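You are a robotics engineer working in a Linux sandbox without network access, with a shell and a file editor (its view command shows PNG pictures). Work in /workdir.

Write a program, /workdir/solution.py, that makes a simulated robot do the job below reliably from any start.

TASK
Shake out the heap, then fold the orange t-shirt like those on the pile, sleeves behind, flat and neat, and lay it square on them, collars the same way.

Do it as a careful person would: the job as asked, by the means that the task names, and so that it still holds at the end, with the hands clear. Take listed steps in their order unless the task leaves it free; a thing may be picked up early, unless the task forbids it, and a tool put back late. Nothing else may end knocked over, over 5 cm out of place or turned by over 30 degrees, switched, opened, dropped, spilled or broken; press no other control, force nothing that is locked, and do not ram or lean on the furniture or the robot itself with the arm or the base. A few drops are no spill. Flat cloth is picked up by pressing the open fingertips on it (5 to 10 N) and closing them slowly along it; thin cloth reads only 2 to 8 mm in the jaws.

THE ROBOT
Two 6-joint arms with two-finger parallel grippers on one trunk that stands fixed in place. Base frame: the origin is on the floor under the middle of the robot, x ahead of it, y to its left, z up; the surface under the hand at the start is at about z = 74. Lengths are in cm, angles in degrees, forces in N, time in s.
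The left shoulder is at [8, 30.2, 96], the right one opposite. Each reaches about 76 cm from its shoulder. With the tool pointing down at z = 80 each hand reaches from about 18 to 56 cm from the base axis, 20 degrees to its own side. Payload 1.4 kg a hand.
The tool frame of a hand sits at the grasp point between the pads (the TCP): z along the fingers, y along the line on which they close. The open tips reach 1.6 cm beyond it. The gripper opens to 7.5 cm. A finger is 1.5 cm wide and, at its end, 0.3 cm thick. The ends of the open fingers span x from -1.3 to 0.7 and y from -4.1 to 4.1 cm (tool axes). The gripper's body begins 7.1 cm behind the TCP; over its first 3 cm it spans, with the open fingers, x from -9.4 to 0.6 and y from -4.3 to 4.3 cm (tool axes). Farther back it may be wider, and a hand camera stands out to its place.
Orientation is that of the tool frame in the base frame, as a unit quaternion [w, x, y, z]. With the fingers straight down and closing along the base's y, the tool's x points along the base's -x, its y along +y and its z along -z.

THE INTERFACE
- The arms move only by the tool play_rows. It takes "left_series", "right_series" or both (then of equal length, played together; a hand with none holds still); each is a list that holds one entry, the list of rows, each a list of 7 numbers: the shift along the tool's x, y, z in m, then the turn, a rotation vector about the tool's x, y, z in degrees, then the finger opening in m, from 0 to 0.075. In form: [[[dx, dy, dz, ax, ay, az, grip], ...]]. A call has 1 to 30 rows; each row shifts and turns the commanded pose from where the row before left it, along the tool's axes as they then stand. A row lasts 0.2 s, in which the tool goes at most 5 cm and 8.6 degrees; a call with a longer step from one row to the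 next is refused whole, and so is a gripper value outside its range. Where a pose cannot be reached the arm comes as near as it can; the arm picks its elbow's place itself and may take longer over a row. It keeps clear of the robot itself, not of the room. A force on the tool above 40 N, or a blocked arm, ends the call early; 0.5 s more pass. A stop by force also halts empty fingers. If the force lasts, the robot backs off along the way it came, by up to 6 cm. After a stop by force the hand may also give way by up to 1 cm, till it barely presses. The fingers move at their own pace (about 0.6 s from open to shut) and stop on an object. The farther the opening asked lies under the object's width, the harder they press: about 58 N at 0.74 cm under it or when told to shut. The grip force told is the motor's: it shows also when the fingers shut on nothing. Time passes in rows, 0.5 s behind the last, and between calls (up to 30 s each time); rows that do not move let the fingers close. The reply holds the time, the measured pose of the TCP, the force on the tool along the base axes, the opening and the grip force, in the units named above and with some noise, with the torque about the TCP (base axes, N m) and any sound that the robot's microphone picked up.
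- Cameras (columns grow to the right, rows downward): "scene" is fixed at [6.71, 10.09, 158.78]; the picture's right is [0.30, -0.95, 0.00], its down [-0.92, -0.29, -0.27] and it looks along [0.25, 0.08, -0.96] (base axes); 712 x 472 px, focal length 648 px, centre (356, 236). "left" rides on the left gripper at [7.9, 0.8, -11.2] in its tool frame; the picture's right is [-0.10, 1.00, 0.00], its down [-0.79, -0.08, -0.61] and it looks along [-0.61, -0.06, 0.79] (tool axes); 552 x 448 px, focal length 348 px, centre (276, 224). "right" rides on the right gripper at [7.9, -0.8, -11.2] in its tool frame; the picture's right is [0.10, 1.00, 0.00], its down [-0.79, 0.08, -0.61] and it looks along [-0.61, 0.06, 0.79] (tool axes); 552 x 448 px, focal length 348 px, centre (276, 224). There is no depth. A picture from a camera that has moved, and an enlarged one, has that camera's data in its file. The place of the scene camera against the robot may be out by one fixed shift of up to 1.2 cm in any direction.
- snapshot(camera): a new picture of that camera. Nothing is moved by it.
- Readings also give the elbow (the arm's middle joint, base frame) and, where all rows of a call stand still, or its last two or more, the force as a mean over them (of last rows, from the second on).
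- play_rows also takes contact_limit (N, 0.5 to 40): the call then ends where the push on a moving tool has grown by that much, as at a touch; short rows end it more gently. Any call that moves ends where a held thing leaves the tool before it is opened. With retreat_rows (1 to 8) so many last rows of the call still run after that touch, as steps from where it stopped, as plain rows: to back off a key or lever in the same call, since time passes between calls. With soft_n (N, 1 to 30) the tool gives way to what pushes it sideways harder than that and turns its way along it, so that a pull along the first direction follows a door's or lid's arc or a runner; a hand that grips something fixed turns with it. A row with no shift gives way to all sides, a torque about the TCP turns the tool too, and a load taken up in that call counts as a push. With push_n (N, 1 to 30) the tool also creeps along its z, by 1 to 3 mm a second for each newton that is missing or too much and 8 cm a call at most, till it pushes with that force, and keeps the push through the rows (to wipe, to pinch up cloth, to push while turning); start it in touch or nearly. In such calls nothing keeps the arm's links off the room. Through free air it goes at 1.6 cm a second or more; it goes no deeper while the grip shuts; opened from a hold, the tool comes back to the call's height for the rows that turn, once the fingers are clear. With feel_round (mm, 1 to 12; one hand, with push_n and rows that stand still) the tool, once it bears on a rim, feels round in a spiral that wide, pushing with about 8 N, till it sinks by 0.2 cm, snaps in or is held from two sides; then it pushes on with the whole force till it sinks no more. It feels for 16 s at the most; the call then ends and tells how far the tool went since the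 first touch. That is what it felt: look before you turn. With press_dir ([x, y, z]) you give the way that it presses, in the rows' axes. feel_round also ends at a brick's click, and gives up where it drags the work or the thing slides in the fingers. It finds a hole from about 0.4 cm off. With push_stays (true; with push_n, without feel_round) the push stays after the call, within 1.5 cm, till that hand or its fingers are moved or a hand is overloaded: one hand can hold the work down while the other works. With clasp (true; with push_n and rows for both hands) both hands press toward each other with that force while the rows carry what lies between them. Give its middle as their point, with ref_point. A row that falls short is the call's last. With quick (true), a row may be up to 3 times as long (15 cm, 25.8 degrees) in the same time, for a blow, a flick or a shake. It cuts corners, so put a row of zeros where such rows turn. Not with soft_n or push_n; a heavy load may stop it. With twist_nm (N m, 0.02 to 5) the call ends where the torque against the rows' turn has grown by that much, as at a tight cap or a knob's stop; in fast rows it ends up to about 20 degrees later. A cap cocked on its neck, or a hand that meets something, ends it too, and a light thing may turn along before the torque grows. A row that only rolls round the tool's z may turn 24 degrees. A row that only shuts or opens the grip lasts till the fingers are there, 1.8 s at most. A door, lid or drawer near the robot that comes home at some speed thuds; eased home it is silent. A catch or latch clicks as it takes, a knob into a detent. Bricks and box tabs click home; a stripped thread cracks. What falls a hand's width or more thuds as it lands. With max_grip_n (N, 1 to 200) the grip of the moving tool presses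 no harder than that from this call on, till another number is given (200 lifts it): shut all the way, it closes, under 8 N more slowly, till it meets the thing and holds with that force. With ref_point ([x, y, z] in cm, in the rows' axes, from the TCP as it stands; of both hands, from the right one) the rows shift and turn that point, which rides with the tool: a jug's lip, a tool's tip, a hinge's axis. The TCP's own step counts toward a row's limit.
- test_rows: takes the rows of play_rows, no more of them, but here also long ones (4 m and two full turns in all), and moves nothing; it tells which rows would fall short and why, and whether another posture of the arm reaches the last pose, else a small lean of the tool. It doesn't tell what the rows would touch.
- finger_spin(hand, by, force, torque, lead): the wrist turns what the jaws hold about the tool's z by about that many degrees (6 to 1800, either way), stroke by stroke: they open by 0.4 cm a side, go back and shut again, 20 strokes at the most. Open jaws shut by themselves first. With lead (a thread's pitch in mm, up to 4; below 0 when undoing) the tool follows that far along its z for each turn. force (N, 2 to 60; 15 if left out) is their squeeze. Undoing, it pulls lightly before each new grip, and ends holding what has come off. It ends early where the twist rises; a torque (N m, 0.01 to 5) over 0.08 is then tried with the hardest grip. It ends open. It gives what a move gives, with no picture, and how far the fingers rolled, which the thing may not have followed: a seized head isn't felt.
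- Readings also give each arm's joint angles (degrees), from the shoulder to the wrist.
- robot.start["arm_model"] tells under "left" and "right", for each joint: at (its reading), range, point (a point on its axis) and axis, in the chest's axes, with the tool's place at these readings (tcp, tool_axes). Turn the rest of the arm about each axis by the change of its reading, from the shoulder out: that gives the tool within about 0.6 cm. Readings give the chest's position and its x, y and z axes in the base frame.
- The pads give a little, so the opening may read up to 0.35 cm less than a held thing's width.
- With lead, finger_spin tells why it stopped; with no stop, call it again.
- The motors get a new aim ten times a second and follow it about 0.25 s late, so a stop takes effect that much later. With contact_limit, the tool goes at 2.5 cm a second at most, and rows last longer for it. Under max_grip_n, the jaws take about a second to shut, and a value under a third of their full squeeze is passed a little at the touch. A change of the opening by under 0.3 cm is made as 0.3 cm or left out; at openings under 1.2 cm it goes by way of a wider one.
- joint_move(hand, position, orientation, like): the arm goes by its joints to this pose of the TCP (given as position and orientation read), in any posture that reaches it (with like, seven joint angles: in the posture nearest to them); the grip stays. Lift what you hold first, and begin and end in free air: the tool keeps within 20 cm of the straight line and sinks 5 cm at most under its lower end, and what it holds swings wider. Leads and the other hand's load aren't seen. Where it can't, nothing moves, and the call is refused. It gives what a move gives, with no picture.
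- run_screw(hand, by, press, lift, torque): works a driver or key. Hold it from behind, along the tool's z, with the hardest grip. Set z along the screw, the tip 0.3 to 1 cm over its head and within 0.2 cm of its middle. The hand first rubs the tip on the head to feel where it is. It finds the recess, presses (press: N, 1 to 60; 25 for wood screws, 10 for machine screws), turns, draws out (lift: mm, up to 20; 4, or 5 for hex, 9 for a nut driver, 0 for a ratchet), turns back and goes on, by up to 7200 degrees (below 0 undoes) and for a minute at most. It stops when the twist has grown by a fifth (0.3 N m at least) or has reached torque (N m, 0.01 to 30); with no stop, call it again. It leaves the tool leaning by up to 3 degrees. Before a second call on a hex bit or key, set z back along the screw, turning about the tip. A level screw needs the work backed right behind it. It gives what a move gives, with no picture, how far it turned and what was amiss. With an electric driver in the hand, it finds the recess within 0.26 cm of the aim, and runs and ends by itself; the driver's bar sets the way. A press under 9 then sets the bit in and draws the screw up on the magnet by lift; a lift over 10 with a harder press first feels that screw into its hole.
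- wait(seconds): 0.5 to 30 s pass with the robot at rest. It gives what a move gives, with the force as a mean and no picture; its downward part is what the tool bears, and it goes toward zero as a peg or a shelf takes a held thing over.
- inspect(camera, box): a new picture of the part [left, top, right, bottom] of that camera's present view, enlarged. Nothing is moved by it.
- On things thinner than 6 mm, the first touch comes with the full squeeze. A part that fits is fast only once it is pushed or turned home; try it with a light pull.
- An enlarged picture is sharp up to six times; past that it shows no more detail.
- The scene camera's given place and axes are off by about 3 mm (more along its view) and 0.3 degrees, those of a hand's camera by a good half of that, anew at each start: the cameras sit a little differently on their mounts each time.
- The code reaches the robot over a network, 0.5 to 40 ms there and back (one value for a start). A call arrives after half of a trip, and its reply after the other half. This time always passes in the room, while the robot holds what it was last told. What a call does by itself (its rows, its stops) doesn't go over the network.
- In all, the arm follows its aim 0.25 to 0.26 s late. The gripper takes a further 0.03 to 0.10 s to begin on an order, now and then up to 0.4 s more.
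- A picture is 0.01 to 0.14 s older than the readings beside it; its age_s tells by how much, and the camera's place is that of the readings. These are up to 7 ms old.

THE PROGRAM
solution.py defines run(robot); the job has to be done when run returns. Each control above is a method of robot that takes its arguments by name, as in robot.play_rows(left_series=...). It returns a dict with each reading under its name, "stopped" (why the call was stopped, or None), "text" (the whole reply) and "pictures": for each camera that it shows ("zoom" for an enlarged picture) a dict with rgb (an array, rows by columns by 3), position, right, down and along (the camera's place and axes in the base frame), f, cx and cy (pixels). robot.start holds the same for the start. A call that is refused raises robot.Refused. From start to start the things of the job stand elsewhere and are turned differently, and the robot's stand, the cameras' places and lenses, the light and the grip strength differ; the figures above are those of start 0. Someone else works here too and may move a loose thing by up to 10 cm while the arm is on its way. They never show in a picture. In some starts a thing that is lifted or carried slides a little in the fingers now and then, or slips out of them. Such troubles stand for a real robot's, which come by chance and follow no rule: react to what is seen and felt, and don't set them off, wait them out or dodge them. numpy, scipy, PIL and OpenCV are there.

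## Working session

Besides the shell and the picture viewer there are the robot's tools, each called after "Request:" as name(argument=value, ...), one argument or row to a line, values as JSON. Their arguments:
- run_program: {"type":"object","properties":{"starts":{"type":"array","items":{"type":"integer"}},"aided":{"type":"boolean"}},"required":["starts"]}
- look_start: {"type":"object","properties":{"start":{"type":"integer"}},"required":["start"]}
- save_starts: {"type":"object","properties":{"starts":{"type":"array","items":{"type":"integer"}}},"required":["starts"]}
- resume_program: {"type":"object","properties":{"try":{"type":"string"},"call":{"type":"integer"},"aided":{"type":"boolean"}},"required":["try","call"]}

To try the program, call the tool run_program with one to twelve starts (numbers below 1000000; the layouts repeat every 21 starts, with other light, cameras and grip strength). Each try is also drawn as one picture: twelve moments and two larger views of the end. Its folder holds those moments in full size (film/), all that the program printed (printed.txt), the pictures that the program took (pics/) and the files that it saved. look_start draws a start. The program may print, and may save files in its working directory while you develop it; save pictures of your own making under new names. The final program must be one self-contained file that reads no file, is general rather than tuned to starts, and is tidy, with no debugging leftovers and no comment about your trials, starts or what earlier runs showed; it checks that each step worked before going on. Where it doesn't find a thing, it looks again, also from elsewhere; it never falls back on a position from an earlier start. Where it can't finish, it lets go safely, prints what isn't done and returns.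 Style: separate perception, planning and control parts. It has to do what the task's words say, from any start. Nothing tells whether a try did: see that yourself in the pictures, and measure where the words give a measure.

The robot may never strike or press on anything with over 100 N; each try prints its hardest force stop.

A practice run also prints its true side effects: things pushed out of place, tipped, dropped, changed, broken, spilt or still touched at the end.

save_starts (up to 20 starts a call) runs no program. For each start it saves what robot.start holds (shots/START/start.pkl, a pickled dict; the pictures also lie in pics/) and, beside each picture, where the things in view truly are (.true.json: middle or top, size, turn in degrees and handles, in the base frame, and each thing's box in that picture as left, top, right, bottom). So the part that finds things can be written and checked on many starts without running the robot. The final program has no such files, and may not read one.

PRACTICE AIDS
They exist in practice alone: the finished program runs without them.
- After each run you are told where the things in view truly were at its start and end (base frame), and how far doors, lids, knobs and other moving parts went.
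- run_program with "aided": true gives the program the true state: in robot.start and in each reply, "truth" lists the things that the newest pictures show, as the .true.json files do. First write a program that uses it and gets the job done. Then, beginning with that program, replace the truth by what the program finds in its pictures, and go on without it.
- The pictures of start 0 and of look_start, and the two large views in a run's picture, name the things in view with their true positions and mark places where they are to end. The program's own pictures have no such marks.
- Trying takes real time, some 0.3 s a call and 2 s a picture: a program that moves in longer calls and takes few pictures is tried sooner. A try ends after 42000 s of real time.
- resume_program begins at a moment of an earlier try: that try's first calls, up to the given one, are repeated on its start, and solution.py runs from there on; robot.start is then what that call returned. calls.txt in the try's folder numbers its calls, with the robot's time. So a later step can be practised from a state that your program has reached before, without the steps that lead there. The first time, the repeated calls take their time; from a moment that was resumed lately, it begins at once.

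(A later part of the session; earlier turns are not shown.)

```bash
cd /workdir && cat src/d_planning.py
```

```text
# ------------------------------------------------------------------ planning

OPEN = 0.075
PUSH_HEIGHT = TABLE + 0.1
SLIDING_RADIUS = 20.0
PINCH_REACH = 57.5
HAND_CAMERA = {side: (vec(7.9, 0.8 * sign, -11.2), np.array([[-0.1 * sign, 1, 0], [-0.79, -0.08 * sign, -0.61],
                                                             [-0.61, -0.06 * sign, 0.79]])) for side, sign in SIGN.items()}
SHUT_TIP = np.array([[x, y, TIP] for x in (0.7, -1.3) for y in (0.3, -0.3)])
FINGER_FLANKS = np.array([[x, y, -3.0] for x in (0.7, -2.3) for y in (1.8, -1.8)])

Pinch = namedtuple("Pinch", "spot deeper closing slack yaw height", defaults=(90.0, None, TABLE))
Pinch.__doc__ = "Where to pinch, the shift for a second try, the line to close along and its leeway, and the tool's preferred yaw."


class Path:
    """A way for one hand, built piece by piece; the n-th pieces of two hands' paths are played together."""

    PARTS = np.linspace(0, 1, 17)[1:, None]

    def __init__(self, side, point, frame, grip):
        self.side = side
        self.points, self.frames, self.grips, self.rows = point[None], frame[None], vec(grip), vec(0)

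    @property
    def end(self):
        return self.points[-1]

    def _extend(self, points, frames, grip, rows):
        count = len(self.PARTS)
        self.points, self.frames = np.concatenate([self.points, points]), np.concatenate([self.frames, frames])
        self.grips = np.append(self.grips, np.full(count, self.grips[-1] if grip is None else grip))
        self.rows = np.append(self.rows, np.full(count, rows / count))
        return self

    def line(self, point, frame=None, grip=None, rows=0, fit=True):
        """Go straight, in at least this many rows; with fit, the tool is turned where the arm's limits call for it."""
        start, point = self.frames[-1], np.asarray(point, float)
        frame = start if frame is None else frame
        spin = Rotation.from_matrix(start.T @ (fit_frame(self.side, point, frame) if fit else frame)).as_rotvec()
        points = self.end + self.PARTS * (point - self.end)
        frames = start @ Rotation.from_rotvec(self.PARTS * spin).as_matrix()
        return self._extend(points, fit_frames(self.side, points, frames) if fit else frames, grip, rows)

    def swing(self, point, frame, grip=None):
        """Go by turning each joint evenly, no lower than the lower end."""
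        first, _ = solve_arm(self.side, self.end, self.frames[-1])
        last, _ = solve_arm(self.side, point, fit_frame(self.side, point, frame))
        chain, frames = arm_chain(self.side, first + self.PARTS * (last - first))
        points = chain[:, -1] + (1 - self.PARTS) * (self.end - arm_chain(self.side, first)[0][-1])
        points[:, 2] = np.maximum(points[:, 2], min(self.end[2], point[2]))
        return self._extend(points, fit_frames(self.side, points, frames), grip, 0)

    def rise(self, height, fit=False):
        return self.line(self.end + max(0, height - self.end[2]) * UP, fit=fit)

    def stay(self, rows, grip=None):
        """Hold still; while the fingers move the hand creeps up, as rows at rest would wait for them."""
        return self.line(self.end + (0 if grip is None else 0.15 * rows) * UP, None, grip, rows, False)


def sample_paths(paths, speed, turn_rate):
    """Cut paths into rows of at most this length and turn: for each hand a list of (point, frame, grip)."""
    effort = np.zeros(max(len(path.points) for path in paths))
    for path in paths:
        steps = np.max([norm(np.diff(path.points, axis=0)) / speed, path.rows[1:],
                        angle_between(path.frames[1:], path.frames[:-1]) / turn_rate], 0)
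        effort[1:len(steps) + 1] = np.maximum(effort[1:len(steps) + 1], steps)
    clock = np.cumsum(effort + 1e-6)
    ticks = np.linspace(clock[0], clock[-1], max(1, int(np.ceil(clock[-1] - 0.02))) + 1)[1:]
    poses = {}
    for path in paths:
        index = np.minimum(np.interp(ticks, clock, np.arange(len(clock))), len(path.points) - 1)
        low = np.minimum(index.astype(int), len(path.points) - 2)
        part = (index - low)[:, None]
        spin = Rotation.from_matrix(np.swapaxes(path.frames[low], 1, 2) @ path.frames[low + 1]).as_rotvec()
        poses[path.side] = list(zip(path.points[low] + part * (path.points[low + 1] - path.points[low]),
                                    path.frames[low] @ Rotation.from_rotvec(part * spin).as_matrix(),
                                    path.grips[np.round(index).astype(int)]))
    return poses


def leaning(side, point):
    """The most upright tool frame that reaches a point."""
    tilt = np.arange(-25, 125, 2.5)
    frames = tool_frame(heading_of(side, point), 90 - tilt)
    short = np.maximum(2 - margins(side, np.tile(point, (len(tilt), 1)), frames).min(-1), 0)
    return frames[(np.abs(tilt) + 30 * short).argmin()]


def parked(side):
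    """A pose that leaves the scene camera's view of the table free."""
    point = at_height(shoulder(side)[:2] + 26 * towards(62 * SIGN[side]), 100)
    return point, leaning(side, point)


def way(side, *points):
    """Poses for one hand through these points, its tool as upright as it can be."""
    return {side: [(point, leaning(side, point)) for point in points]}


class Ridge(namedtuple("Ridge", "half twists", defaults=((0.0, 0.0),))):
    """The line of cloth between the hands: half its length, and each tool's yaw against the way that it faces."""

    def wider(self, by):
        return self._replace(half=self.half + by / 2)

    def options(self, side, point, heading, tilt, before):
        """Poses at a point, tilted forward about this far, in which the hand is clear of the cloth that hangs from it."""
        forward, outward, twist = (grid.ravel() for grid in np.meshgrid(np.arange(-60, 131, 5), np.arange(-80, 49, 8), (-20, 0, 20)))
        frames = turn(1, -forward) @ turn(0, SIGN[side] * outward) @ tool_frame(self.twists[SIDES.index(side)] + twist, 90)
        hull = np.delete(HAND_HULL, (1, 2), 0)
        u, v, z = np.moveaxis(in_tool(np.zeros(3), frames, hull[:, :3]), -1, 0)
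        fouling = 0.7 - (np.sqrt(u ** 2 + np.maximum(SIGN[side] * v, 0) ** 2 + np.maximum(z, 0) ** 2) - hull[:, 3]).min(-1)
        frames = turn(2, heading) @ frames
        points = point - TIP * (frames[:, :, 2] + UP)
        cost = (np.hypot(forward - tilt, outward) + 0.2 * np.maximum(outward - 8, 0) + 0.6 * np.abs(twist) + 10 * np.maximum(fouling, 0)
                + 30 * np.maximum(2 - margins(side, points, frames).min(-1), 0))
        if before:
            cost += 0.01 * angle_between(frames, before[-1][1]) ** 2
        best = cost.argsort()[:30]
        return points[best], frames[best], cost[best]

    def way(self, place, steps):
        """Poses for both hands through steps (u, height[, forward tilt[, turn[, v]]]) along a place's axis."""
        poses = {side: [] for side in SIDES}
        for step in steps:
            u, height, tilt, angle, v = (*step, 0.0, 0.0, 0.0)[:5]
            line = place.moved(u, v, angle)
            chosen, _ = apart({side: self.options(side, at_height(line.spot(0, sign * self.half), height), line.heading, tilt, poses[side])
                               for side, sign in SIGN.items()})
            for side in SIDES:
                poses[side].append(chosen[side])
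        return poses

    def within_reach(self, place, steps):
        """The first of these steps that both arms reach with ease, else the last."""
        return next((step for step in steps if all(margins(side, *poses[0]).min() > 1 for side, poses in self.way(place, [step]).items())),
                    steps[-1])


def apart(options, lifted=()):
    """The cheapest pair of the hands' (points, frames, costs) that keeps the arms apart, also with some hands lifted; and their gap."""
    (left, left_frames, left_cost), (right, right_frames, right_cost) = options[LEFT], options[RIGHT]
    gap = np.min([clearance((left[:, None] + lift * (LEFT in lifted) * UP, left_frames[:, None]),
                            (right[None] + lift * (RIGHT in lifted) * UP, right_frames[None])) for lift in {0, 8 * bool(lifted)}], 0)
    cost = left_cost[:, None] + right_cost + 30 * np.maximum(0, 3.5 - gap)
    i, j = np.unravel_index(cost.argmin(), cost.shape)
    return {LEFT: (left[i], left_frames[i]), RIGHT: (right[j], right_frames[j])}, gap[i, j]


def viewpoint(side, spots, wanted, other):
    """The pose from which the hand's camera sees most of these spots, above all the wanted ones, steeply and without glare."""
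    weights = 1 / len(spots) + 1.5 * wanted / (wanted.sum() + 2)
    radius, swing, height, tilt, twist = (grid.ravel() for grid in np.meshgrid(
        np.arange(22, 50, 5), np.arange(-45, 46, 11.25), (97, 103, 109), (-8, 0, 10, 20, 30), np.arange(-100, 101, 25)))
    heading = heading_of(side, np.average(spots, 0, weights)) + swing
    points = shoulder(side) * vec(1, 1, 0) + np.column_stack([(radius * towards(heading)).T, height])
    frames = turn(2, heading) @ turn(1, -tilt) @ tool_frame(twist, 90)
    good = reachable(side, points, frames)
    points, frames, twist = points[good], frames[good], twist[good]
    mount, axes = HAND_CAMERA[side]
    rays = at_height(spots, TABLE + 2) - in_tool(points, frames, mount[None])
    right, down, along = np.moveaxis(rays @ frames @ axes.T, -1, 0)
    right, down = np.abs(right) / np.maximum(along, 0.1), down / np.maximum(along, 0.1)
    free = (right < 0.7) & (down > -0.56) & (down < 0.28) & (right > 0.08 + 0.6 * (down + 0.17))
    score = np.average(free * ramp(-unit(rays)[..., 2], 0.5, 0.8) * (1 - 0.6 * glare(rays)), 1, weights) - 0.0005 * np.abs(twist)
    best = score.argsort()[::-1][:200]
    poses = {side: (points[best], frames[best]), OTHER[side]: other[:2]}
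    best = best[(clearance(poses[LEFT], poses[RIGHT]) > 5).argmax()]
    return points[best], frames[best]


def pressed(side, point, frame):
    """The pose to command for the fingertips to press on cloth; near the shoulder, friction adds more to the push."""
    return braced(side, point, frame, -np.interp(radius_of(side, point), (25, 40), (4.5, 7))[..., None] * UP)


def pinch_options(side, pinch, pile):
    """Poses with the open fingertips pressed down round the spot, and what each costs; the best come first."""
    heading = heading_of(side, pinch.spot)
    yaw, pitch = (grid.ravel() for grid in np.meshgrid(heading + np.arange(-115, 116, 10), np.arange(45, 121, 7.5)))
    twist = np.abs(wrap(2 * (yaw - pinch.closing - 90)) / 2)
    frames = tool_frame(yaw, pitch)
    points = at_height(pinch.spot, pinch.height) - TIP * frames[:, :, 2]
    good = (reachable(side, points - UP, frames) & reachable(side, points + 5 * UP, frames) & (twist <= pinch.slack + 20)
            & (plate_gap(*pressed(side, points, frames)) > 0.9))
    hull, radius = in_tool(points, frames, HAND_HULL[:, :3]), HAND_HULL[:, 3]
    on_pile = np.clip(np.minimum(radius - pile.outside(hull, FOLDED_SIZE), radius + PILE_TOP - hull[..., 2]), 0, 4).max(-1)
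    cost = (twist * min(1, 30 / pinch.slack) + 4 * np.maximum(twist - pinch.slack - 5, 0) + 0.6 * np.abs(pitch - 90)
            + 0.1 * np.abs(wrap(yaw - heading)) + 8 * on_pile)
    if pinch.yaw is not None:
        cost += np.maximum(0, np.abs(wrap(yaw - pinch.yaw)) - 20)
    best = [k for k in cost.argsort() if good[k]][:60]
    if not best or radius_of(side, pinch.spot) > PINCH_REACH + 3:
        raise Trouble("the cloth lies out of reach")
    return points[best], frames[best], cost[best]


def plan_pinches(pinches, resting, pile):
    """Poses for one or two pinches at once that keep the arms apart; a hand without one stays at its resting pose."""
    options = {side: pinch_options(side, pinches[side], pile) if side in pinches
               else (resting[side][0][None], resting[side][1][None], vec(0)) for side in SIDES}
    chosen, gap = apart(options, pinches)
    if gap < 1:
        raise Trouble("the arms would meet")
    return {side: chosen[side] for side in pinches}


def next_sleeve(drape):
    """The hand that should now move on to the sleeve of its side, as the other has a good hold; None if neither should."""
    costs = {}
    for side, tip in SLEEVE_TIPS.items():
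        kept = drape.held[OTHER[side]]
        cost = min(norm(kept - SLEEVE_TIPS[OTHER[side]]), *(15 + 0.2 * norm(kept - end) for end in HEM_ENDS.values()))
        if cost < 24 and norm(kept - tip) > 20 and drape.spot(tip)[0] < 56 and drape.lies_free(tip):
            costs[side] = cost
    return min(costs, key=costs.get, default=None)


def shift_for_pinch(side, spot, pile):
    """How far to the left a spot has to be moved to lie within the hand's reach and clear of the pile."""
    shifts = np.arange(-20.0, 13)
    spots = spot + shifts[:, None] * (0, 1)
    lack = np.maximum(radius_of(side, spots) - PINCH_REACH + 3.5, 7 - pile.outside(spots, BOARD_SIZE))
    return shifts[(np.abs(shifts) + 5 * np.maximum(lack, 0)).argmin()]


def after_push(origin, heading, push):
    """Where pushes (place on the edge, inward normal and travel, in the pile's axes) take a pile that slides evenly."""
    spot, normal, travel = push[..., :2], push[..., 2:4], push[..., 4]
    lever = spot[..., 0] * normal[..., 1] - spot[..., 1] * normal[..., 0]
    shift = travel / (1 + (lever / SLIDING_RADIUS) ** 2)
    angle = np.degrees(shift * lever / SLIDING_RADIUS ** 2)
    return origin + (shift * np.sinc(angle / 360))[..., None] * turned(normal, heading + angle / 2), heading + angle


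def push_cost(origin, heading, push, bench):
    """How awkward these pushes are for the right arm; while the shirt is on the bench, also those that will undo them."""
    cost = 3 + 0.08 * push[..., 4]
    for part in (0, 1):
        centre, angle = after_push(origin, heading, push * (1, 1, 1, 1, part))
        for back in (0, 1) if bench else (0,):
            normal = turned(push[..., 2:4], angle) * (1 - 2 * back)
            spot = centre + turned(push[..., :2] + back * BOARD_SIZE * push[..., 2:4], angle) - 4 * (part == back) * normal
            outward = (unit(spot - shoulder(RIGHT)[:2]) * normal).sum(-1)
            radius = radius_of(RIGHT, spot)
            nearest = 21 + 4 * np.maximum(normal[..., 0], 0) ** 2  # the hand leans back from the way that it pushes
            excess = np.max([radius - np.interp(outward, (-0.8, -0.1), (54, 61)), 19 - radius, 2 * (nearest - spot[..., 0])], 0)
            if bench and not back:
                excess = np.maximum(excess, -2 * bench.moved(18).outside(spot, (46, 78)))
            cost = cost + 0.5 * np.maximum(excess, 0) ** 2
    return cost


def lay_strain(origin, heading, bench):
    """How far the arms would have to overreach to lay the shirt on a pile at these places, or it would shove the shirt."""
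    def spot(u, v):
        return origin + turned(vec(u, v), heading)

    near_right = spot(-17, -14.3)
    shove = np.max([np.min(((33, 27) + bench.local(spot(u, BOARD_SIZE[1] / 2)) * (-1, 1)), -1) for u in range(-19, 20, 6)], 0)
    excess = np.stack([radius_of(LEFT, near_right) - np.interp(heading, (-35, -10), (61.5, 59.5)), 24 - near_right[..., 0],
                       radius_of(RIGHT, spot(7, 25)) - 72, radius_of(RIGHT, spot(-17, 18)) - 53, shove])
    return (np.maximum(excess, 0) ** 2).sum(0) / 3


def plan_push(pile, misfit, bench, stuck):
    """The first of up to three pushes, unlike those that got stuck, that lower the misfit most cheaply; None if none pays."""
    pushes = np.array([[*((BOARD_SIZE / 2 - 4) * part * np.abs(normal[::-1]) - BOARD_SIZE / 2 * normal), *normal, travel]
                       for normal in np.array([(1, 0), (-1, 0), (0, 1), (0, -1)]) for part in np.linspace(-1, 1, 9)
                       for travel in (3.5, *range(5, 36, 2))])
    for push in stuck:
        pushes = pushes[norm(pushes[:, :2] - push[:2]) > 5]
    origin, heading, spent, first = pile.origin[None], vec(pile.heading), vec(0), None
    least, best = misfit(origin, heading)[0], None
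    for _ in range(3):
        spent = (spent[:, None] + push_cost(origin[:, None], heading[:, None], pushes, bench)).ravel()
        origin, heading = after_push(origin[:, None], heading[:, None], pushes)
        origin, heading = origin.reshape(-1, 2), heading.ravel()
        first = np.arange(len(pushes)) if first is None else np.repeat(first, len(pushes))
        left_over = misfit(origin, heading)
        if (spent + left_over).min() < least:
            least, best = (spent + left_over).min(), pushes[first[(spent + left_over).argmin()]]
        keep = (spent + 0.5 * np.sqrt(left_over)).argsort()[:150]
        origin, heading, spent, first = origin[keep], heading[keep], spent[keep], first[keep]
    return best


def push_poses(pile, push):
    """Steadily turning poses in which the shut fingertips lead along a push, low on the board's edge."""
    yaw, ahead, across = (grid.ravel() for grid in np.meshgrid(np.arange(-180, 180, 10), *[np.arange(-48, 49, 6)] * 2))
    frames = turn(1, ahead) @ turn(0, across) @ tool_frame(yaw, 90)
    lean = np.degrees(np.arccos(-frames[:, 2, 2]))
    corners, flanks = (in_tool(np.zeros(3), frames, outline) for outline in (SHUT_TIP, FINGER_FLANKS))
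    total, steps = None, []
    for part in np.linspace(0, 1, 2 + int(push[4] / 4)):
        place = Place(*after_push(pile.origin, pile.heading, push * (1, 1, 1, 1, part)))
        inward = at_height(push[2:4] @ place.axes, 0)
        lead = np.exp(6 * corners @ inward)
        touch = (corners * lead[..., None]).sum(1) / lead.sum(1)[:, None]
        below = touch[:, 2] - corners[..., 2].min(1)
        points = at_height(place.spot(*push[:2]), PUSH_HEIGHT) - touch + below[:, None] * UP
        room = np.min([margins(RIGHT, points + 2 * inward, frames).min(-1),
                       *(margins(RIGHT, points - 4 * inward + lift * UP, frames)[:, :-1].min(-1) + 2 for lift in (-4, 5))], 0)
        cost = (0.1 * lean + 10 * below + 15 * np.maximum((flanks @ inward).max(-1) - touch @ inward + 0.6, 0)
                + 6 * np.maximum(3 - room, 0))
        keep = cost.argsort()[:300]
        cost, before = cost[keep], None
        if steps:
            ways = total + 0.04 * angle_between(frames[keep][:, None], steps[-1][1]) ** 2
            cost, before = cost + ways.min(1), ways.argmin(1)
        total = cost
        steps.append((points[keep], frames[keep], inward, before))
    note("push cost", total.min() / len(steps))
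    if total.min() > 28 * len(steps):
        raise Trouble("the hand cannot get at the board there")
    k, chosen = total.argmin(), []
    for points, frames, inward, before in steps[::-1]:
        chosen.insert(0, (points[k], frames[k], inward))
        k = before[k] if before is not None else k
    return chosen
```

```bash
cd /workdir && cat src/b_kinematics.py; cat dev/hooks.py; cat dev/t_all.py
```

```text
# ------------------------------------------------------------------ kinematics

TIP = 1.6
JOINT_RANGE = np.array([[-148, 173], [-88, 118], [2, 175], [-88, 88], [2, 178], [-118, 118]], float)
JOINT_GIVE = vec(0.72, 0.75, 0.7, 2.8, 4.5, 5.0)  # degrees per N m
JOINT_DRAG = vec(0.2, 1.0, 0.8, 0.7, 0.5, 0.5)  # degrees lost to friction
UPPER_ARM, FOREARM, WRIST_LINK = 26.4, np.hypot(24.5, 6.0), 7.4
FOREARM_BEND = np.degrees(np.arctan2(6.0, 24.5))
WRIST_TO_TCP = vec(4.4, 0.0, 16.63)
LEVEL_TOOL = np.array([[0, 0, 1], [0, 1, 0], [-1, 0, 0]], float)
# Balls (x, y, z, radius in the tool frame) that stand for the hand against fixed things and against the other arm.
HAND_HULL = np.array([[7.9, 0, -11.2, 3.2], [0, 3.8, 1, 1], [0, -3.8, 1, 1], [-1, 3.8, -7, 1.8], [-1, -3.8, -7, 1.8],
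                      [-8, 3.5, -8, 1.8], [-8, -3.5, -8, 1.8], [-4.4, 0, -14, 3.8]])
HAND_BALLS = np.array([[9, 0, -12.5, 1], [0, 5, -0.8, 1], [0, -5, -0.8, 1], [-0.5, 5, -7.6, 1], [-0.5, -5, -7.6, 1],
                       [-9.7, 3.9, -6.1, 1.1], [-9.7, -3.9, -6.1, 1.1], [-4.4, 0, -11, 2], [-4.4, 0, -16, 3.4],
                       [3, 0, -11, 0.5]])
ARM_RADII = np.concatenate([HAND_BALLS[:, 3], [3.5, 6.2, 5, 4, 3.5, 5.1, 5, 5, 5, 5]])


def tool_frame(yaw, pitch, roll=0.0):
    """Tool axes as columns; a pitch of 90 points the fingers straight down."""
    return turn(2, yaw) @ turn(1, pitch) @ LEVEL_TOOL @ turn(2, roll)


def yaw_of(frame):
    return bearing(frame[..., :2, 1]) - 90


def shoulder(side):
    return vec(6.0, 30.0 * SIGN[side], 96.0)


def heading_of(side, point):
    return bearing(np.asarray(point)[..., :2] - shoulder(side)[:2])


def radius_of(side, point):
    return norm(np.asarray(point)[..., :2] - shoulder(side)[:2])


def in_tool(point, frame, offsets):
    return point[..., None, :] + offsets @ np.swapaxes(frame, -1, -2)


def arm_chain(side, q):
    """Shoulder, elbow, wrist, hand and TCP positions and the tool frame for joint angles q."""
    s = -SIGN[side]
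    yaw = turn(2, s * q[..., 0])
    root = shoulder(side) + yaw @ vec(2, 0, 0)
    elbow = root + yaw @ turn(1, q[..., 1]) @ vec(0, 0, UPPER_ARM)
    wrist = elbow + yaw @ turn(1, q[..., 1] + q[..., 2] - 90) @ vec(24.5, 0, 6)
    link = yaw @ turn(1, q[..., 1] + q[..., 2] + q[..., 3] - 90)
    hand = wrist + link @ vec(WRIST_LINK, 0, 0)
    frame = link @ turn(2, -s * (q[..., 4] - 90)) @ turn(0, s * q[..., 5]) @ LEVEL_TOOL
    return np.stack([root, elbow, wrist, hand, hand + frame @ WRIST_TO_TCP], -2), frame


def solve_arm(side, point, frame):
    """Joint angles for a tool pose, and how much farther the arm could stretch."""
    s = -SIGN[side]
    hand = point - frame @ WRIST_TO_TCP - shoulder(side)
    yaw = bearing(hand)
    m = turn(2, -yaw) @ frame @ LEVEL_TOOL.T
    pitch = np.degrees(np.arctan2(-m[..., 2, 0], m[..., 0, 0]))
    swing = np.degrees(np.arcsin(np.clip(m[..., 1, 0], -1, 1)))
    m = turn(2, -swing) @ turn(1, -pitch) @ m
    roll = np.degrees(np.arctan2(m[..., 2, 1], m[..., 1, 1]))
    out = norm(hand[..., :2]) - 2 - WRIST_LINK * np.cos(np.radians(pitch))
    high = hand[..., 2] + WRIST_LINK * np.sin(np.radians(pitch))
    span = np.maximum(np.hypot(out, high), 1e-6)

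    def corner(a, b, opposite):
        return np.degrees(np.arccos(np.clip((a ** 2 + b ** 2 - opposite ** 2) / (2 * a * b), -1, 1)))

    q2 = np.degrees(np.arctan2(out, high)) - corner(UPPER_ARM, span, FOREARM)
    q3 = 180 - corner(UPPER_ARM, FOREARM, span) + FOREARM_BEND
    q = np.stack([s * yaw, q2, q3, wrap(pitch - (q2 + q3 - 90)), 90 - s * swing, s * roll], -1)
    return q, UPPER_ARM + FOREARM - span


def plate_gap(point, frame):
    """Gap between the hand and the plate that carries the arms."""
    beyond = np.abs(in_tool(point, frame, HAND_HULL[:, :3]) - vec(0, 0, 80.5)) - vec(16.5, 45, 2.5)
    return (norm(np.maximum(beyond, 0)) + np.minimum(beyond.max(-1), 0) - HAND_HULL[:, 3]).min(-1)


def margins(side, point, frame):
    """Room left at each joint limit and to the robot's own body and the table; negative where there is none."""
    q, slack = solve_arm(side, point, frame)
    hull, radius = in_tool(point, frame, HAND_HULL[:, :3]), HAND_HULL[:, 3]
    off = hull - shoulder(side)
    off[..., 2] = np.maximum(off[..., 2] - 2, 0)
    post = norm(off) - radius - 6.5
    chain, _ = arm_chain(side, q)
    root, bone = chain[..., :1, :], chain[..., 1:2, :] - chain[..., :1, :]
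    along = np.clip(((hull - root) * bone).sum(-1, keepdims=True) / UPPER_ARM ** 2, 0, 1)
    upper = norm(hull - root - along * bone) - radius - 4.5
    table = (hull[..., 2] - radius - TABLE)[..., [0, 3, 4, 5, 6, 7]] + vec(0.8, 0, 0, 0, 0, 0)
    gaps = np.stack([slack - 0.2, plate_gap(point, frame), post.min(-1), upper.min(-1), table.min(-1) + 0.2], -1) - 0.5
    return np.concatenate([np.minimum(q - JOINT_RANGE[:, 0], JOINT_RANGE[:, 1] - q) - 4, 3 * gaps], -1)


def reachable(side, point, frame):
    return margins(side, point, frame).min(-1) > -0.5


def fit_frames(side, points, frames):
    """Turn each frame as little as it takes to make its point reachable."""
    nudges = np.stack([turn(axis, 1.0) for axis in range(3)])
    for _ in range(30):
        now = margins(side, points, frames)
        short = np.maximum(-now, 0)
        if short.max() < 0.2:
            break
        slope = margins(side, points[:, None], nudges @ frames[:, None]) - now[:, None]
        slope = np.clip(slope, -4, 4) * (short > 0)[:, None]
        step = np.linalg.solve(slope @ np.swapaxes(slope, 1, 2) + 0.01 * np.eye(3), slope @ short[..., None])[..., 0]
        step *= np.minimum(1, 8 / np.maximum(norm(step), 1e-9))[:, None]
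        frames = Rotation.from_rotvec(step, degrees=True).as_matrix() @ frames
    return frames


def fit_frame(side, point, frame):
    return fit_frames(side, np.asarray(point, float)[None], frame[None])[0]


def arm_balls(side, point, frame):
    q, _ = solve_arm(side, point, frame)
    chain, _ = arm_chain(side, q)
    root, elbow, wrist = (chain[..., k:k + 1, :] for k in range(3))
    link = turn(2, -SIGN[side] * q[..., 0]) @ turn(1, q[..., 1] + q[..., 2] + q[..., 3] - 90)
    part = np.linspace(0, 1, 5)[:, None]
    return np.concatenate([in_tool(point, frame, HAND_BALLS[:, :3]), wrist + (link @ vec(7.9, 0, 6.7))[..., None, :],
                           elbow + part * (wrist - elbow), root + part[:4] * (elbow - root)], -2)


def clearance(left, right):
    """Gap between the two arms, each given as (TCP, frame)."""
    a, b = arm_balls(LEFT, *left), arm_balls(RIGHT, *right)
    return (norm(a[..., :, None, :] - b[..., None, :, :]) - ARM_RADII[:, None] - ARM_RADII).min((-1, -2))


def braced(side, point, frame, push):
    """The pose to command so that the soft arm rests at (point, frame) while its tool pushes with that force."""
    q, _ = solve_arm(side, point, frame)
    moved = arm_chain(side, q[..., None, :] + 0.01 * np.eye(6))[0][..., -1, :] - arm_chain(side, q)[0][..., -1:, :]
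    torque = (moved @ push[..., None])[..., 0] / np.radians(1.0)
    chain, frame = arm_chain(side, q + JOINT_GIVE * torque + JOINT_DRAG * np.tanh(torque / 0.2))
    return chain[..., -1, :], frame
# ---- development only
import time as _time, pickle as _pickle, sys as _sys, os as _os, glob as _glob, traceback as _tb
np.set_printoptions(suppress=True, precision=1, linewidth=250)
_D = {'t': _time.time(), 'calls': 0, 'job': None, 'ck': [], 'views': [], 'truth': None}
def log(*a):
    with open('log.txt', 'a') as f: print(*a, file=f)
def _who():
    f = _sys._getframe(2); names = []
    while f and f.f_code.co_name not in ('run', 'go'):
        if f.f_code.co_name not in ('play', 'follow', '<listcomp>', '<genexpr>', '_view', 'glance'): names.append(f.f_code.co_name)
        f = f.f_back
    return '<'.join(names[:3])
def _truth(r):
    out = ''
    for t in r.get('truth') or []:
        if t['name'] == 'orange t-shirt' and _os.environ.get('NOT'): pass
        elif t['name'] == 'orange t-shirt': out += f" T {t['own_corners']} neck {t['neck']} open {t['lies_open']} top {t['top_z']}"
        elif t['name'].startswith(('folded', 'shirt board')): out += f" P{t['centre'][2]:.0f} {t['centre'][:2]} {t['yaw'] + 90}"
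    return out
class TimeUp(BaseException): pass
class Spy:
    def __init__(s, robot): s.r = robot; s.start = robot.start; s.Refused = robot.Refused
    def __getattr__(s, name):
        def call(**kw):
            if _D.get('last', {}).get('clock', 0) > _D.get('limit', 1e9): raise TimeUp()
            _D['calls'] += 1; r = getattr(s.r, name)(**kw); _D['last'] = r
            return r
        return call
def _state(job):
    return {'command': dict(job.arms.command), 'woods': dict(job.eyes.wood_colours),
            'job': {k: (('Place', v.origin, v.heading) if isinstance(v, Place) else v) for k, v in job.__dict__.items() if k not in ('arms', 'eyes')}}
def note(kind, *a):
    if kind == 'check':
        b, poses, first = a; n = len(next(iter(poses.values()))[first:first + 30])
        for side, steps in poses.items():
            P = np.array([s[0] for s in steps[first:first + n]]); m = margins(side, P, np.array([s[1] for s in steps[first:first + n]])); m[P[:, 2] < 77.5, -1] = 0
            if m.min() < -3.5: k = m.min(1).argmin(); log('WARN reach', _who(), side, P[k], m[k].argmin(), round(m.min(), 1))
        cl = min(clearance(*[(poses[s][k] if s in poses else b.command[s])[:2] for s in SIDES]) for k in range(first, first + n))
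        if cl < 2: log('WARN clearance', _who(), round(cl, 1))
    elif kind == 'moved':
        b, poses = a; r = b.state; out = f"#{_D['calls']} [{_who()}] {_time.time() - _D['t']:.0f}s t={r['clock']}"; _D['t'] = _time.time()
        for s in poses:
            p, R = b.pose(s); out += f" | {s[0]} {p} e{p - b.command[s][0]} {angle_between(R, b.command[s][1]):.0f}d F{np.round(r[s + '_wrist_force']).astype(int)} g{b.gap(s)}"
        for l in r['text'].split('\n'):
            if l and not (l.startswith(('left_', 'right_', 'chest', 'clock')) or 'joints allow' in l): out += '\n    ! ' + l
        log(out)
        if _D['job']:
            _D['ck'].append((r['clock'], list(r['left_position']) + list(r['right_position']), _state(_D['job']))); _pickle.dump(_D['ck'], open('ck.pkl', 'wb'))
    elif kind == 'outline': pass
    elif kind == 'hover':
        F = _D['job'].arms.command[a[0]][1]; log('   hover', a[0][0], a[1].spot, f'c{a[1].closing:.0f} yaw {yaw_of(F):.0f} lean {np.degrees(np.arccos(min(1, -F[2, 2]))):.0f} shift', a[2])
        _D['views'][-1]['pinch'] = (tuple(a[1]), a[2]); _pickle.dump(_D['views'], open('views.pkl', 'wb'))
    elif kind == 'step':
        log('   step', round(a[0], 1), *[f"{s[0]} {e}" for s, e in a[1].items()], _truth(_D['job'].arms.robot.snapshot(camera='right')) if 0 else '')
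    elif kind == 'view':
        cam, pic, v = a; r = _D['last']
        _D['views'].append({'call': _D['calls'], 'camera': cam, 'zoom': 'zoom' in r['pictures'], 'who': _who(), 'hand': v.hand, 'wood': v.wood_colour, 'truth': r.get('truth'),
                            'poses': {s: _D['job'].arms.pose(s) for s in SIDES}, 'state': _state(_D['job'])})
        _pickle.dump(_D['views'], open('views.pkl', 'wb')); t = _truth(r)
        log(f"#{_D['calls']} see {cam}{'(zoom)' if 'zoom' in r['pictures'] else ''}{t if t != _D['truth'] else ''}"); _D['truth'] = t or _D['truth']
    else:
        log('  ', kind, *[(f'({x.origin[0]:.1f},{x.origin[1]:.1f},{x.heading:.1f})' if isinstance(x, Place) else round(float(x), 2) if isinstance(x, (float, np.floating)) else x) for x in a])
def make_job(robot, resume=None):
    if resume and LEFT not in robot.start['pictures']: robot.start['pictures'][LEFT] = robot.snapshot(camera=LEFT)['pictures'][LEFT]
    job = _D['job'] = Job(Spy(robot))
    if resume:
        r = robot.start; key = np.array(list(r['left_position']) + list(r['right_position']))
        ck = [c for f in _glob.glob(f'/workdir/runs/{resume}/ck.pkl') for c in _pickle.load(open(f, 'rb'))]
        c = min(ck, key=lambda c: abs(c[0] - r['clock']) + norm(key - c[1])); log('restore', c[0], r['clock'], norm(key - c[1]))
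        job.arms.command = c[2]['command']; job.eyes.wood_colours = c[2]['woods']
        job.__dict__.update({k: (Place(*v[1:]) if isinstance(v, tuple) and v[:1] == ('Place',) else v) for k, v in c[2]['job'].items()})
    return job
_run = run
def run(robot):
    try: go(robot)
    except Trouble as e: log('TROUBLE', e)
    except TimeUp: log('TIME UP')
    except Exception: log('CRASH', _tb.format_exc())

def ticket(n):
    for k in range(n):
        try: _os.close(_os.open(f'/workdir/tmp/tk/{k}', _os.O_CREAT | _os.O_EXCL)); return k
        except FileExistsError: pass
    return 0

def tr(job, place, cams=('scene',), tag=''):
    job.eyes.glance(cams[0]); T = _D['last'].get('truth') or []; t = [x for x in T if x['name'] == 'orange t-shirt']
    P = [x for x in T if x['name'].startswith('folded') and x['centre'][2] > 77]
    if place is None: place = Place(vec(*P[0]['centre'][:2]), P[0]['yaw'] + 90) if P else job.pile
    for t in t: log('   LOCAL', tag, 'own', [np.round(place.local(vec(*c)), 1).tolist() for c in t['own_corners'] + [t['neck']]], 'box', [np.round(place.local(vec(*c)), 1).tolist() for c in t['corners']], t['lies_open'], t['top_z'])
TIME_ALLOWED = 950.0
_le = Job.lay_error
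def _lay_error(self):
    e = _le(self); tr(self, None, tag='laid'); return e
Job.lay_error = _lay_error
_cp = Job.check_packet
def _check(self, slack):
    self.arms.park(); tr(self, None, tag='free'); _cp(self, slack)
Job.check_packet = _check
_pat = Arms.pat
def _pat2(self, *a):
    tr(_D['job'], None, cams=('right',), tag='prepat'); _pat(self, *a)
Arms.pat = _pat2
_Job = Job
def go(robot):
    global Job
    job = make_job(robot); _D['limit'] = TIME_ALLOWED + 0
    Job = lambda robot: job
    _run(robot); tr(job, None, tag='end')
```

```bash
cd /workdir && cat src/c_perception.py
```

```text
# ------------------------------------------------------------------ perception

CELL = 0.25
GRID = np.stack(np.meshgrid(np.arange(0, 105, CELL), np.arange(-100, 70, CELL), indexing="ij"), -1)
WORK_AREA = np.stack(np.mgrid[27:80, -55:48], -1).astype(float)
USUAL_WOOD = vec(0.26, 0.42)
ORANGE_WEIGHTS = [(30.0, 58.5, -3.0), (-15.0, 24.0, 39.5), (-0.7, -9.1, 0.6)]  # at dark, middling and bright green values
FINGER_OUTLINE = np.array([[0.9, -0.2, 2.1], [0.9, 0.7, 2.1], [-1.4, -0.2, 2.1], [-1.4, 0.7, 2.1],
                           [0.9, -0.2, -7.5], [0.9, 3.0, -7.5], [0.9, 2.9, -4.0], [-3.0, 2.9, -4.0]])
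PALM_OUTLINE = np.array([[x, y, z] for x in (-6.0, 1.2) for y in (-5.3, 5.3) for z in (-6.9, -10.0)])


def blur(image, sigma):
    return cv2.GaussianBlur(image.astype(np.float32), (0, 0), sigma)


def ramp(value, low, high):
    return np.clip((value - low) / (high - low), 0, 1)


def disc(radius):
    size = 2 * int(round(radius / CELL)) + 1
    return cv2.getStructuringElement(cv2.MORPH_ELLIPSE, (size, size))


def glare(rays):
    """How much a ray's slant toward the light behind the table may wash colours out (0 to 1)."""
    return ramp(rays[..., 0] / np.maximum(-rays[..., 2], 1e-6), 0.3, 0.75)


class View:
    """One picture with its camera, and for each pixel how much it looks like cloth, wood or neither."""

    def __init__(self, picture, hand=None, wood_colour=None):
        self.origin = vec(*picture["position"])
        self.axes = np.array([picture["right"], picture["down"], picture["along"]], float)
        self.focal, self.centre = picture["f"], vec(picture["cx"], picture["cy"]) - 0.5
        self.hand = hand
        self.rgb = blur(np.asarray(picture["rgb"]), 0.9)
        self.free = np.ones(self.rgb.shape[:2], np.float32)
        if hand is not None:
            self._hide_gripper(*hand)
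        red, green, blue = np.moveaxis(np.log(self.rgb + 14), -1, 0)
        self.shade, self.tint = green, np.stack([red - green, green - blue], -1)
        self.wood_colour = self._find_wood_colour() if wood_colour is None else wood_colour
        self._classify(USUAL_WOOD if self.wood_colour is None else self.wood_colour)

    def _hide_gripper(self, point, frame, gap):
        fingers = [(FINGER_OUTLINE + vec(0, gap / 2, 0)) * vec(1, sign, 1) for sign in (1, -1)]
        for outline in fingers + [PALM_OUTLINE]:
            pixels = np.clip(self.project(in_tool(point, frame, outline)), -2e4, 2e4)
            cv2.fillConvexPoly(self.free, cv2.convexHull(pixels.astype(np.int32)), 0)

    def _find_wood_colour(self):
        """The table's tint under this camera's cast: the least red of the warm colours in the work area."""
        points = at_height(WORK_AREA, TABLE)
        rgb, tint = self.sample(self.rgb, points), self.sample(self.tint, points)
        tint = tint[(self.sample(self.free, points) > 0.9) & (self.steepness(points) > 0.6) & (rgb[..., 0] < 235)
                    & (rgb[..., 1] > 50) & (tint[..., 0] > 0.11) & (tint[..., 1] > 0.22)]
        if len(tint) < 200:
            return None
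        return np.median(tint[tint[:, 0] < np.percentile(tint[:, 0], 20) + 0.1], 0)

    def _classify(self, wood_colour):
        """In the shade cloth is redder than wood; in bright light, where the red burns out, it is the yellower of the two."""
        red, green = self.rgb[..., 0], self.rgb[..., 1]
        reddish, yellowish = np.moveaxis(self.tint - wood_colour.astype(np.float32), -1, 0)
        self.burnt = ramp(red, 225, 248)
        warm = ramp(np.minimum(reddish + 0.3 * self.burnt + 0.14, yellowish + 0.24), -0.03, 0.03)
        legible = self.free * ramp(red, 25, 45) * ramp(green, 240, 195)
        by_red, by_yellow, bias = (np.float32(np.interp(green, (40, 140, 200), weights)) for weights in ORANGE_WEIGHTS)
        orange = by_red * reddish + by_yellow * yellowish + bias + 8 * float((wood_colour - USUAL_WOOD).sum())
        bright, grain = ramp(green, 135, 175), self._grain(legible * warm)

        def usual(chosen, prior, count):
            return np.median(np.append(orange[chosen & (legible * warm > 0.5)], np.full(count, prior)))

        levels = [np.clip(usual((orange > 2) & (bright < 0.5), 5, 2000) / 2 - 3, -0.6, 2)]
        for band in (np.abs(green - middle) < 15 for middle in (170, 200)):
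            smooth, striped = band & (grain < -0.25) & (orange > 1), band & (grain > 0.1) & (orange < 4)
            levels.append(np.clip((usual(smooth, 4, 300) + usual(striped, -4, 300)) / 2, 0, 5))
        orange = ramp(orange - np.float32(np.interp(green, (135, 170, 195), levels)) - (1 + 6 * bright) * grain, -1.5, 1.5)
        self.cloth, self.wood, self.grey = legible * warm * orange, legible * warm * (1 - orange), legible * (1 - warm)

    def _grain(self, warm):
        """For each pixel whether stripes run along the table's length round it: above 0 on wood, below 0 on smooth cloth."""
        points, cell = at_height(GRID[::2, ::2], TABLE), 2 * CELL
        weight = (self.sample(warm, points) > 0.3) * (self.steepness(points) > 0.45)
        blue = self.sample(np.log(blur(self.rgb[..., 2], 1.0) + 14), points)

        def mean(values, radius):
            return blur(values * weight, radius / cell) / (blur(weight, radius / cell) + 1e-4)

        across, along = np.square(np.gradient(mean(blue, 0.5) - mean(blue, 1.3)))
        grain = np.maximum(mean((across - along) / np.maximum(across + along, 0.012 ** 2) - 0.35, 2.5), -0.35)
        corners = np.float32([[0, 0], [1, 0], [1, 1], [0, 1]]) * 40 + (160, 120)
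        local = (points[corners[:, 1].astype(int), corners[:, 0].astype(int)] - self.origin) @ self.axes.T
        mapping = cv2.getPerspectiveTransform(np.float32(corners), np.float32(self.centre + self.focal * local[:, :2] / local[:, 2:]))
        return cv2.warpPerspective(np.float32(grain), mapping, self.free.shape[::-1])

    def burnt_box(self):
        """The part of the picture in which the work area is overexposed, if there is much of it."""
        points = at_height(WORK_AREA, TABLE)
        burnt = (self.sample(self.free * (self.rgb[..., 1] > 190) * self.burnt, points) > 0.5) & (self.steepness(points) > 0.65)
        if burnt.sum() < 250:
            return None
        low, high = np.percentile(self.project(points[burnt]), [1, 99], axis=0)
        size = vec(*self.free.shape[::-1])
        half = np.maximum((high - low) / 2 + 10, size / 6)
        return [int(edge) for edge in np.clip([(low + high) / 2 - half, (low + high) / 2 + half], 0, size).ravel()]

    def moved(self, spin, shift):
        """This hand's view, had the hand been turned about its TCP and shifted that much."""
        view, spin = copy(self), Rotation.from_rotvec(spin, degrees=True).as_matrix()
        view.axes, view.origin = self.axes @ spin.T, self.hand[0] + at_height(shift, 0) + spin @ (self.origin - self.hand[0])
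        return view

    def project(self, points):
        local = (points - self.origin) @ self.axes.T
        return self.centre + self.focal * local[..., :2] / np.maximum(local[..., 2:], 0.1)

    def sample(self, image, points):
        """The image's values at a 2-D array of points; 0 outside the picture."""
        pixels = self.project(points).astype(np.float32)
        return cv2.remap(image.astype(np.float32, copy=False), pixels, None, cv2.INTER_LINEAR)

    def through(self, points, height):
        """Where the rays to these points cross another height."""
        rays = points - self.origin
        return self.origin + rays * ((height - self.origin[2]) / rays[..., 2:])

    def steepness(self, points):
        return -unit(points - self.origin)[..., 2]

    def evidence(self, points):
        """Cloth, wood and grey at a 2-D array of points, each weighted by how far this view can be trusted there."""
        trust = ramp(self.steepness(points), 0.5, 0.75) * (1.0 if self.hand is None else 0.4)
        pale = trust * (1 - 0.8 * glare(points - self.origin))
        return np.array([trust * self.sample(self.cloth, points), pale * self.sample(self.wood, points),
                         pale * self.sample(self.grey, points)])

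    def off_pile(self, points, pile, size, low, high):
        """How far the rays to these points pass by a block on the pile's place."""
        return np.min([pile.outside(self.through(points, height), size) for height in np.linspace(low, high, 3)], 0)


def hand_error(view, references, centre, reach):
    """The turn and the shift of a hand that make its view of the cloth's edges round a spot agree with other views."""
    cell = 0.3 + reach / 100
    steps = np.arange(-reach, reach, cell)
    points = at_height(centre + np.stack(np.meshgrid(steps, steps, indexing="ij"), -1), TABLE + 0.4)
    cloth, wood, _ = sum(reference.evidence(points) for reference in references)
    target, known = (cloth - wood) / (cloth + wood + 0.01), ramp(cloth + wood, 0.1, 0.3) * ramp(view.steepness(points), 0.4, 0.55)
    colours = np.dstack([view.cloth, view.wood])

    def misfit(p, softness):
        cloth, wood = np.moveaxis(view.moved(p[:3], p[3:]).sample(colours, points), -1, 0)
        return np.append(blur(known * (cloth - wood - target * (cloth + wood)), softness / cell)[::2, ::2], p * (0.5, 0.5, 0.5, 1.1, 1.1))

    def slopes(p, softness):
        return np.stack([misfit(p + step, softness) - misfit(p - step, softness) for step in 0.15 * np.eye(5)], 1) / 0.3

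    p = np.zeros(5)
    for softness in (1.8, 0.7):
        for _ in range(4):
            errors, slope = misfit(p, softness), slopes(p, softness)
            weights = np.append(1 / np.hypot(1, errors[:-5] / 0.4), np.ones(5))
            p = p - np.linalg.solve(slope.T * weights @ slope, slope.T * weights @ errors)
    return p[:3], p[3:]


def pile_misfit(samples, pile, softness):
    """How badly a pile at this place explains the sampled colours."""
    total = 0.0
    for view, points, cloth, wood, grey in samples:
        shirts = ramp(view.off_pile(points, pile, FOLDED_SIZE + 0.2, BOARD_TOP + 0.7, PILE_TOP - 0.6), softness, -softness)
        rim = ramp(view.off_pile(points, pile, BOARD_SIZE, TABLE, BOARD_TOP), softness, -softness) * (1 - shirts)
        total += shirts @ (wood - cloth) + rim @ (wood - 0.5 * grey)
    return total


def cloth_vote(views, points):
    """From 1 where the views agree on cloth to -1 where they agree on wood; 0 where neither is seen."""
    cloth, wood, _ = sum(view.evidence(points) for view in views)
    return (cloth - wood) / (cloth + wood + 0.05)


def unseen(views, spots):
    """Which of these spots on the table show neither cloth nor wood."""
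    return sum(view.evidence(at_height(spots, TABLE + 1)[None])[:2, 0].sum(0) for view in views) < 0.15


def pile_candidates(views, guess):
    """The best rough place for a rectangle of the pile's size: near the guess, or else anywhere, with the best one across it."""
    points = at_height(GRID[::4, ::4], PILE_TOP - 1)
    score = cloth_vote(views, points).astype(np.float32)
    near = norm(points[..., :2] - guess.origin) < 16 if guess else True
    offsets = np.stack(np.mgrid[-30:31, -30:31], -1)
    found = []
    for heading in guess.heading + np.arange(-36, 37, 6) if guess else range(-90, 90, 6):
        gap = Place(vec(0, 0), heading).outside(offsets, FOLDED_SIZE)
        match = near * cv2.filter2D(score, -1, (gap < -0.5) - 0.4 * ((gap > 1) & (gap < 5)), borderType=cv2.BORDER_CONSTANT)
        found.append((match.max(), Place(points.reshape(-1, 3)[match.argmax(), :2], heading)))
    best = max(found, key=lambda item: item[0])[1]
    across = [item for item in found if abs(wrap(2 * (item[1].heading - best.heading))) > 130]
    return [best, guess or max(across, key=lambda item: item[0])[1]]


def fit_pile(views, pile):
    """Refine the pile's place."""
    for reach, softness, stride in ((8, 2.0, 4), (4.5, 0.5, 2)):
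        points = at_height(GRID[::stride, ::stride], PILE_TOP - 2)
        points = points[np.abs(pile.outside(points, FOLDED_SIZE + 2)) < reach][None]
        samples = []
        for view in views:
            colours = view.evidence(points)[:, 0]
            seen = colours.sum(0) > 0.02
            samples.append((view, points[0, seen], *colours[:, seen]))
        simplex = softness * np.vstack([np.zeros(3), np.diag([1.0, 1.0, 3.0])])
        fit = minimize(lambda p: pile_misfit(samples, pile.moved(*p), softness) + 0.02 * p @ p, np.zeros(3),
                       method="Nelder-Mead", options={"initial_simplex": simplex, "xatol": 0.05, "fatol": 0.5})
        pile = pile.moved(*fit.x)
    return pile


def overhang(views, pile):
    """How far cloth sticks out beside the pile, in views that are taken from one place."""
    points = at_height(pile.origin + np.stack(np.mgrid[-28:28:0.5, -24:24:0.5], -1) @ pile.axes, PILE_TOP + 1)
    cloth, wood, grey = sum(view.evidence(points) for view in views)
    labels, _ = ndimage.label(ndimage.binary_opening((cloth > wood + grey) & (cloth > 0.1), np.ones((3, 3))))
    attached = (labels > 0) & np.isin(labels, labels[pile.outside(points, FOLDED_SIZE) < -3])
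    return views[0].off_pile(points, pile, FOLDED_SIZE, PILE_TOP - 2, PILE_TOP + 4)[attached].max(initial=0)


def lettering(views, pile):
    """How much the tint varies where the pile's print would be."""
    points = at_height([[pile.spot(u, v) for v in np.arange(-7, 7, 0.3)] for u in np.arange(-11, -4, 0.3)], PILE_TOP)
    spreads, weights = [], []
    for view in views:
        seen = view.sample(view.cloth + view.wood, points) > 0.5
        spreads.append(np.abs(np.diff(view.sample(view.tint[..., 0], points)[::3], axis=0))[seen[:-3:3] & seen[3::3]].sum())
        weights.append(seen.sum() / 3)
    return sum(spreads) / (sum(weights) + 1)


def find_pile(views, guess, search):
    """The pile's place, heading toward its collars, and how much of its rim was seen to fit (0 to 1)."""
    points = GRID[::2, ::2]
    fits = []
    for start in pile_candidates(views, guess) if search else [guess]:
        pile = fit_pile(views, start)
        rim = at_height(points[np.abs(pile.outside(points, FOLDED_SIZE) + 2.5) < 1], PILE_TOP)
        round_it = at_height(points[np.abs(pile.outside(points, BOARD_SIZE) - 3) < 1], TABLE)
        fits.append(((cloth_vote(views, rim[None]) > 0).mean() * (cloth_vote(views, round_it[None]) < -0.2).mean() ** 0.5, pile))
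    quality, pile = max(fits, key=lambda fit: fit[0])
    if guess is None:
        note("lettering", 100 * lettering(views, pile), 100 * lettering(views, pile.moved(angle=180)))
        pile = pile.moved(angle=180 * (lettering(views, pile.moved(angle=180)) > 1.5 * lettering(views, pile)))
    return Place(pile.origin, wrap(pile.heading)), quality
```

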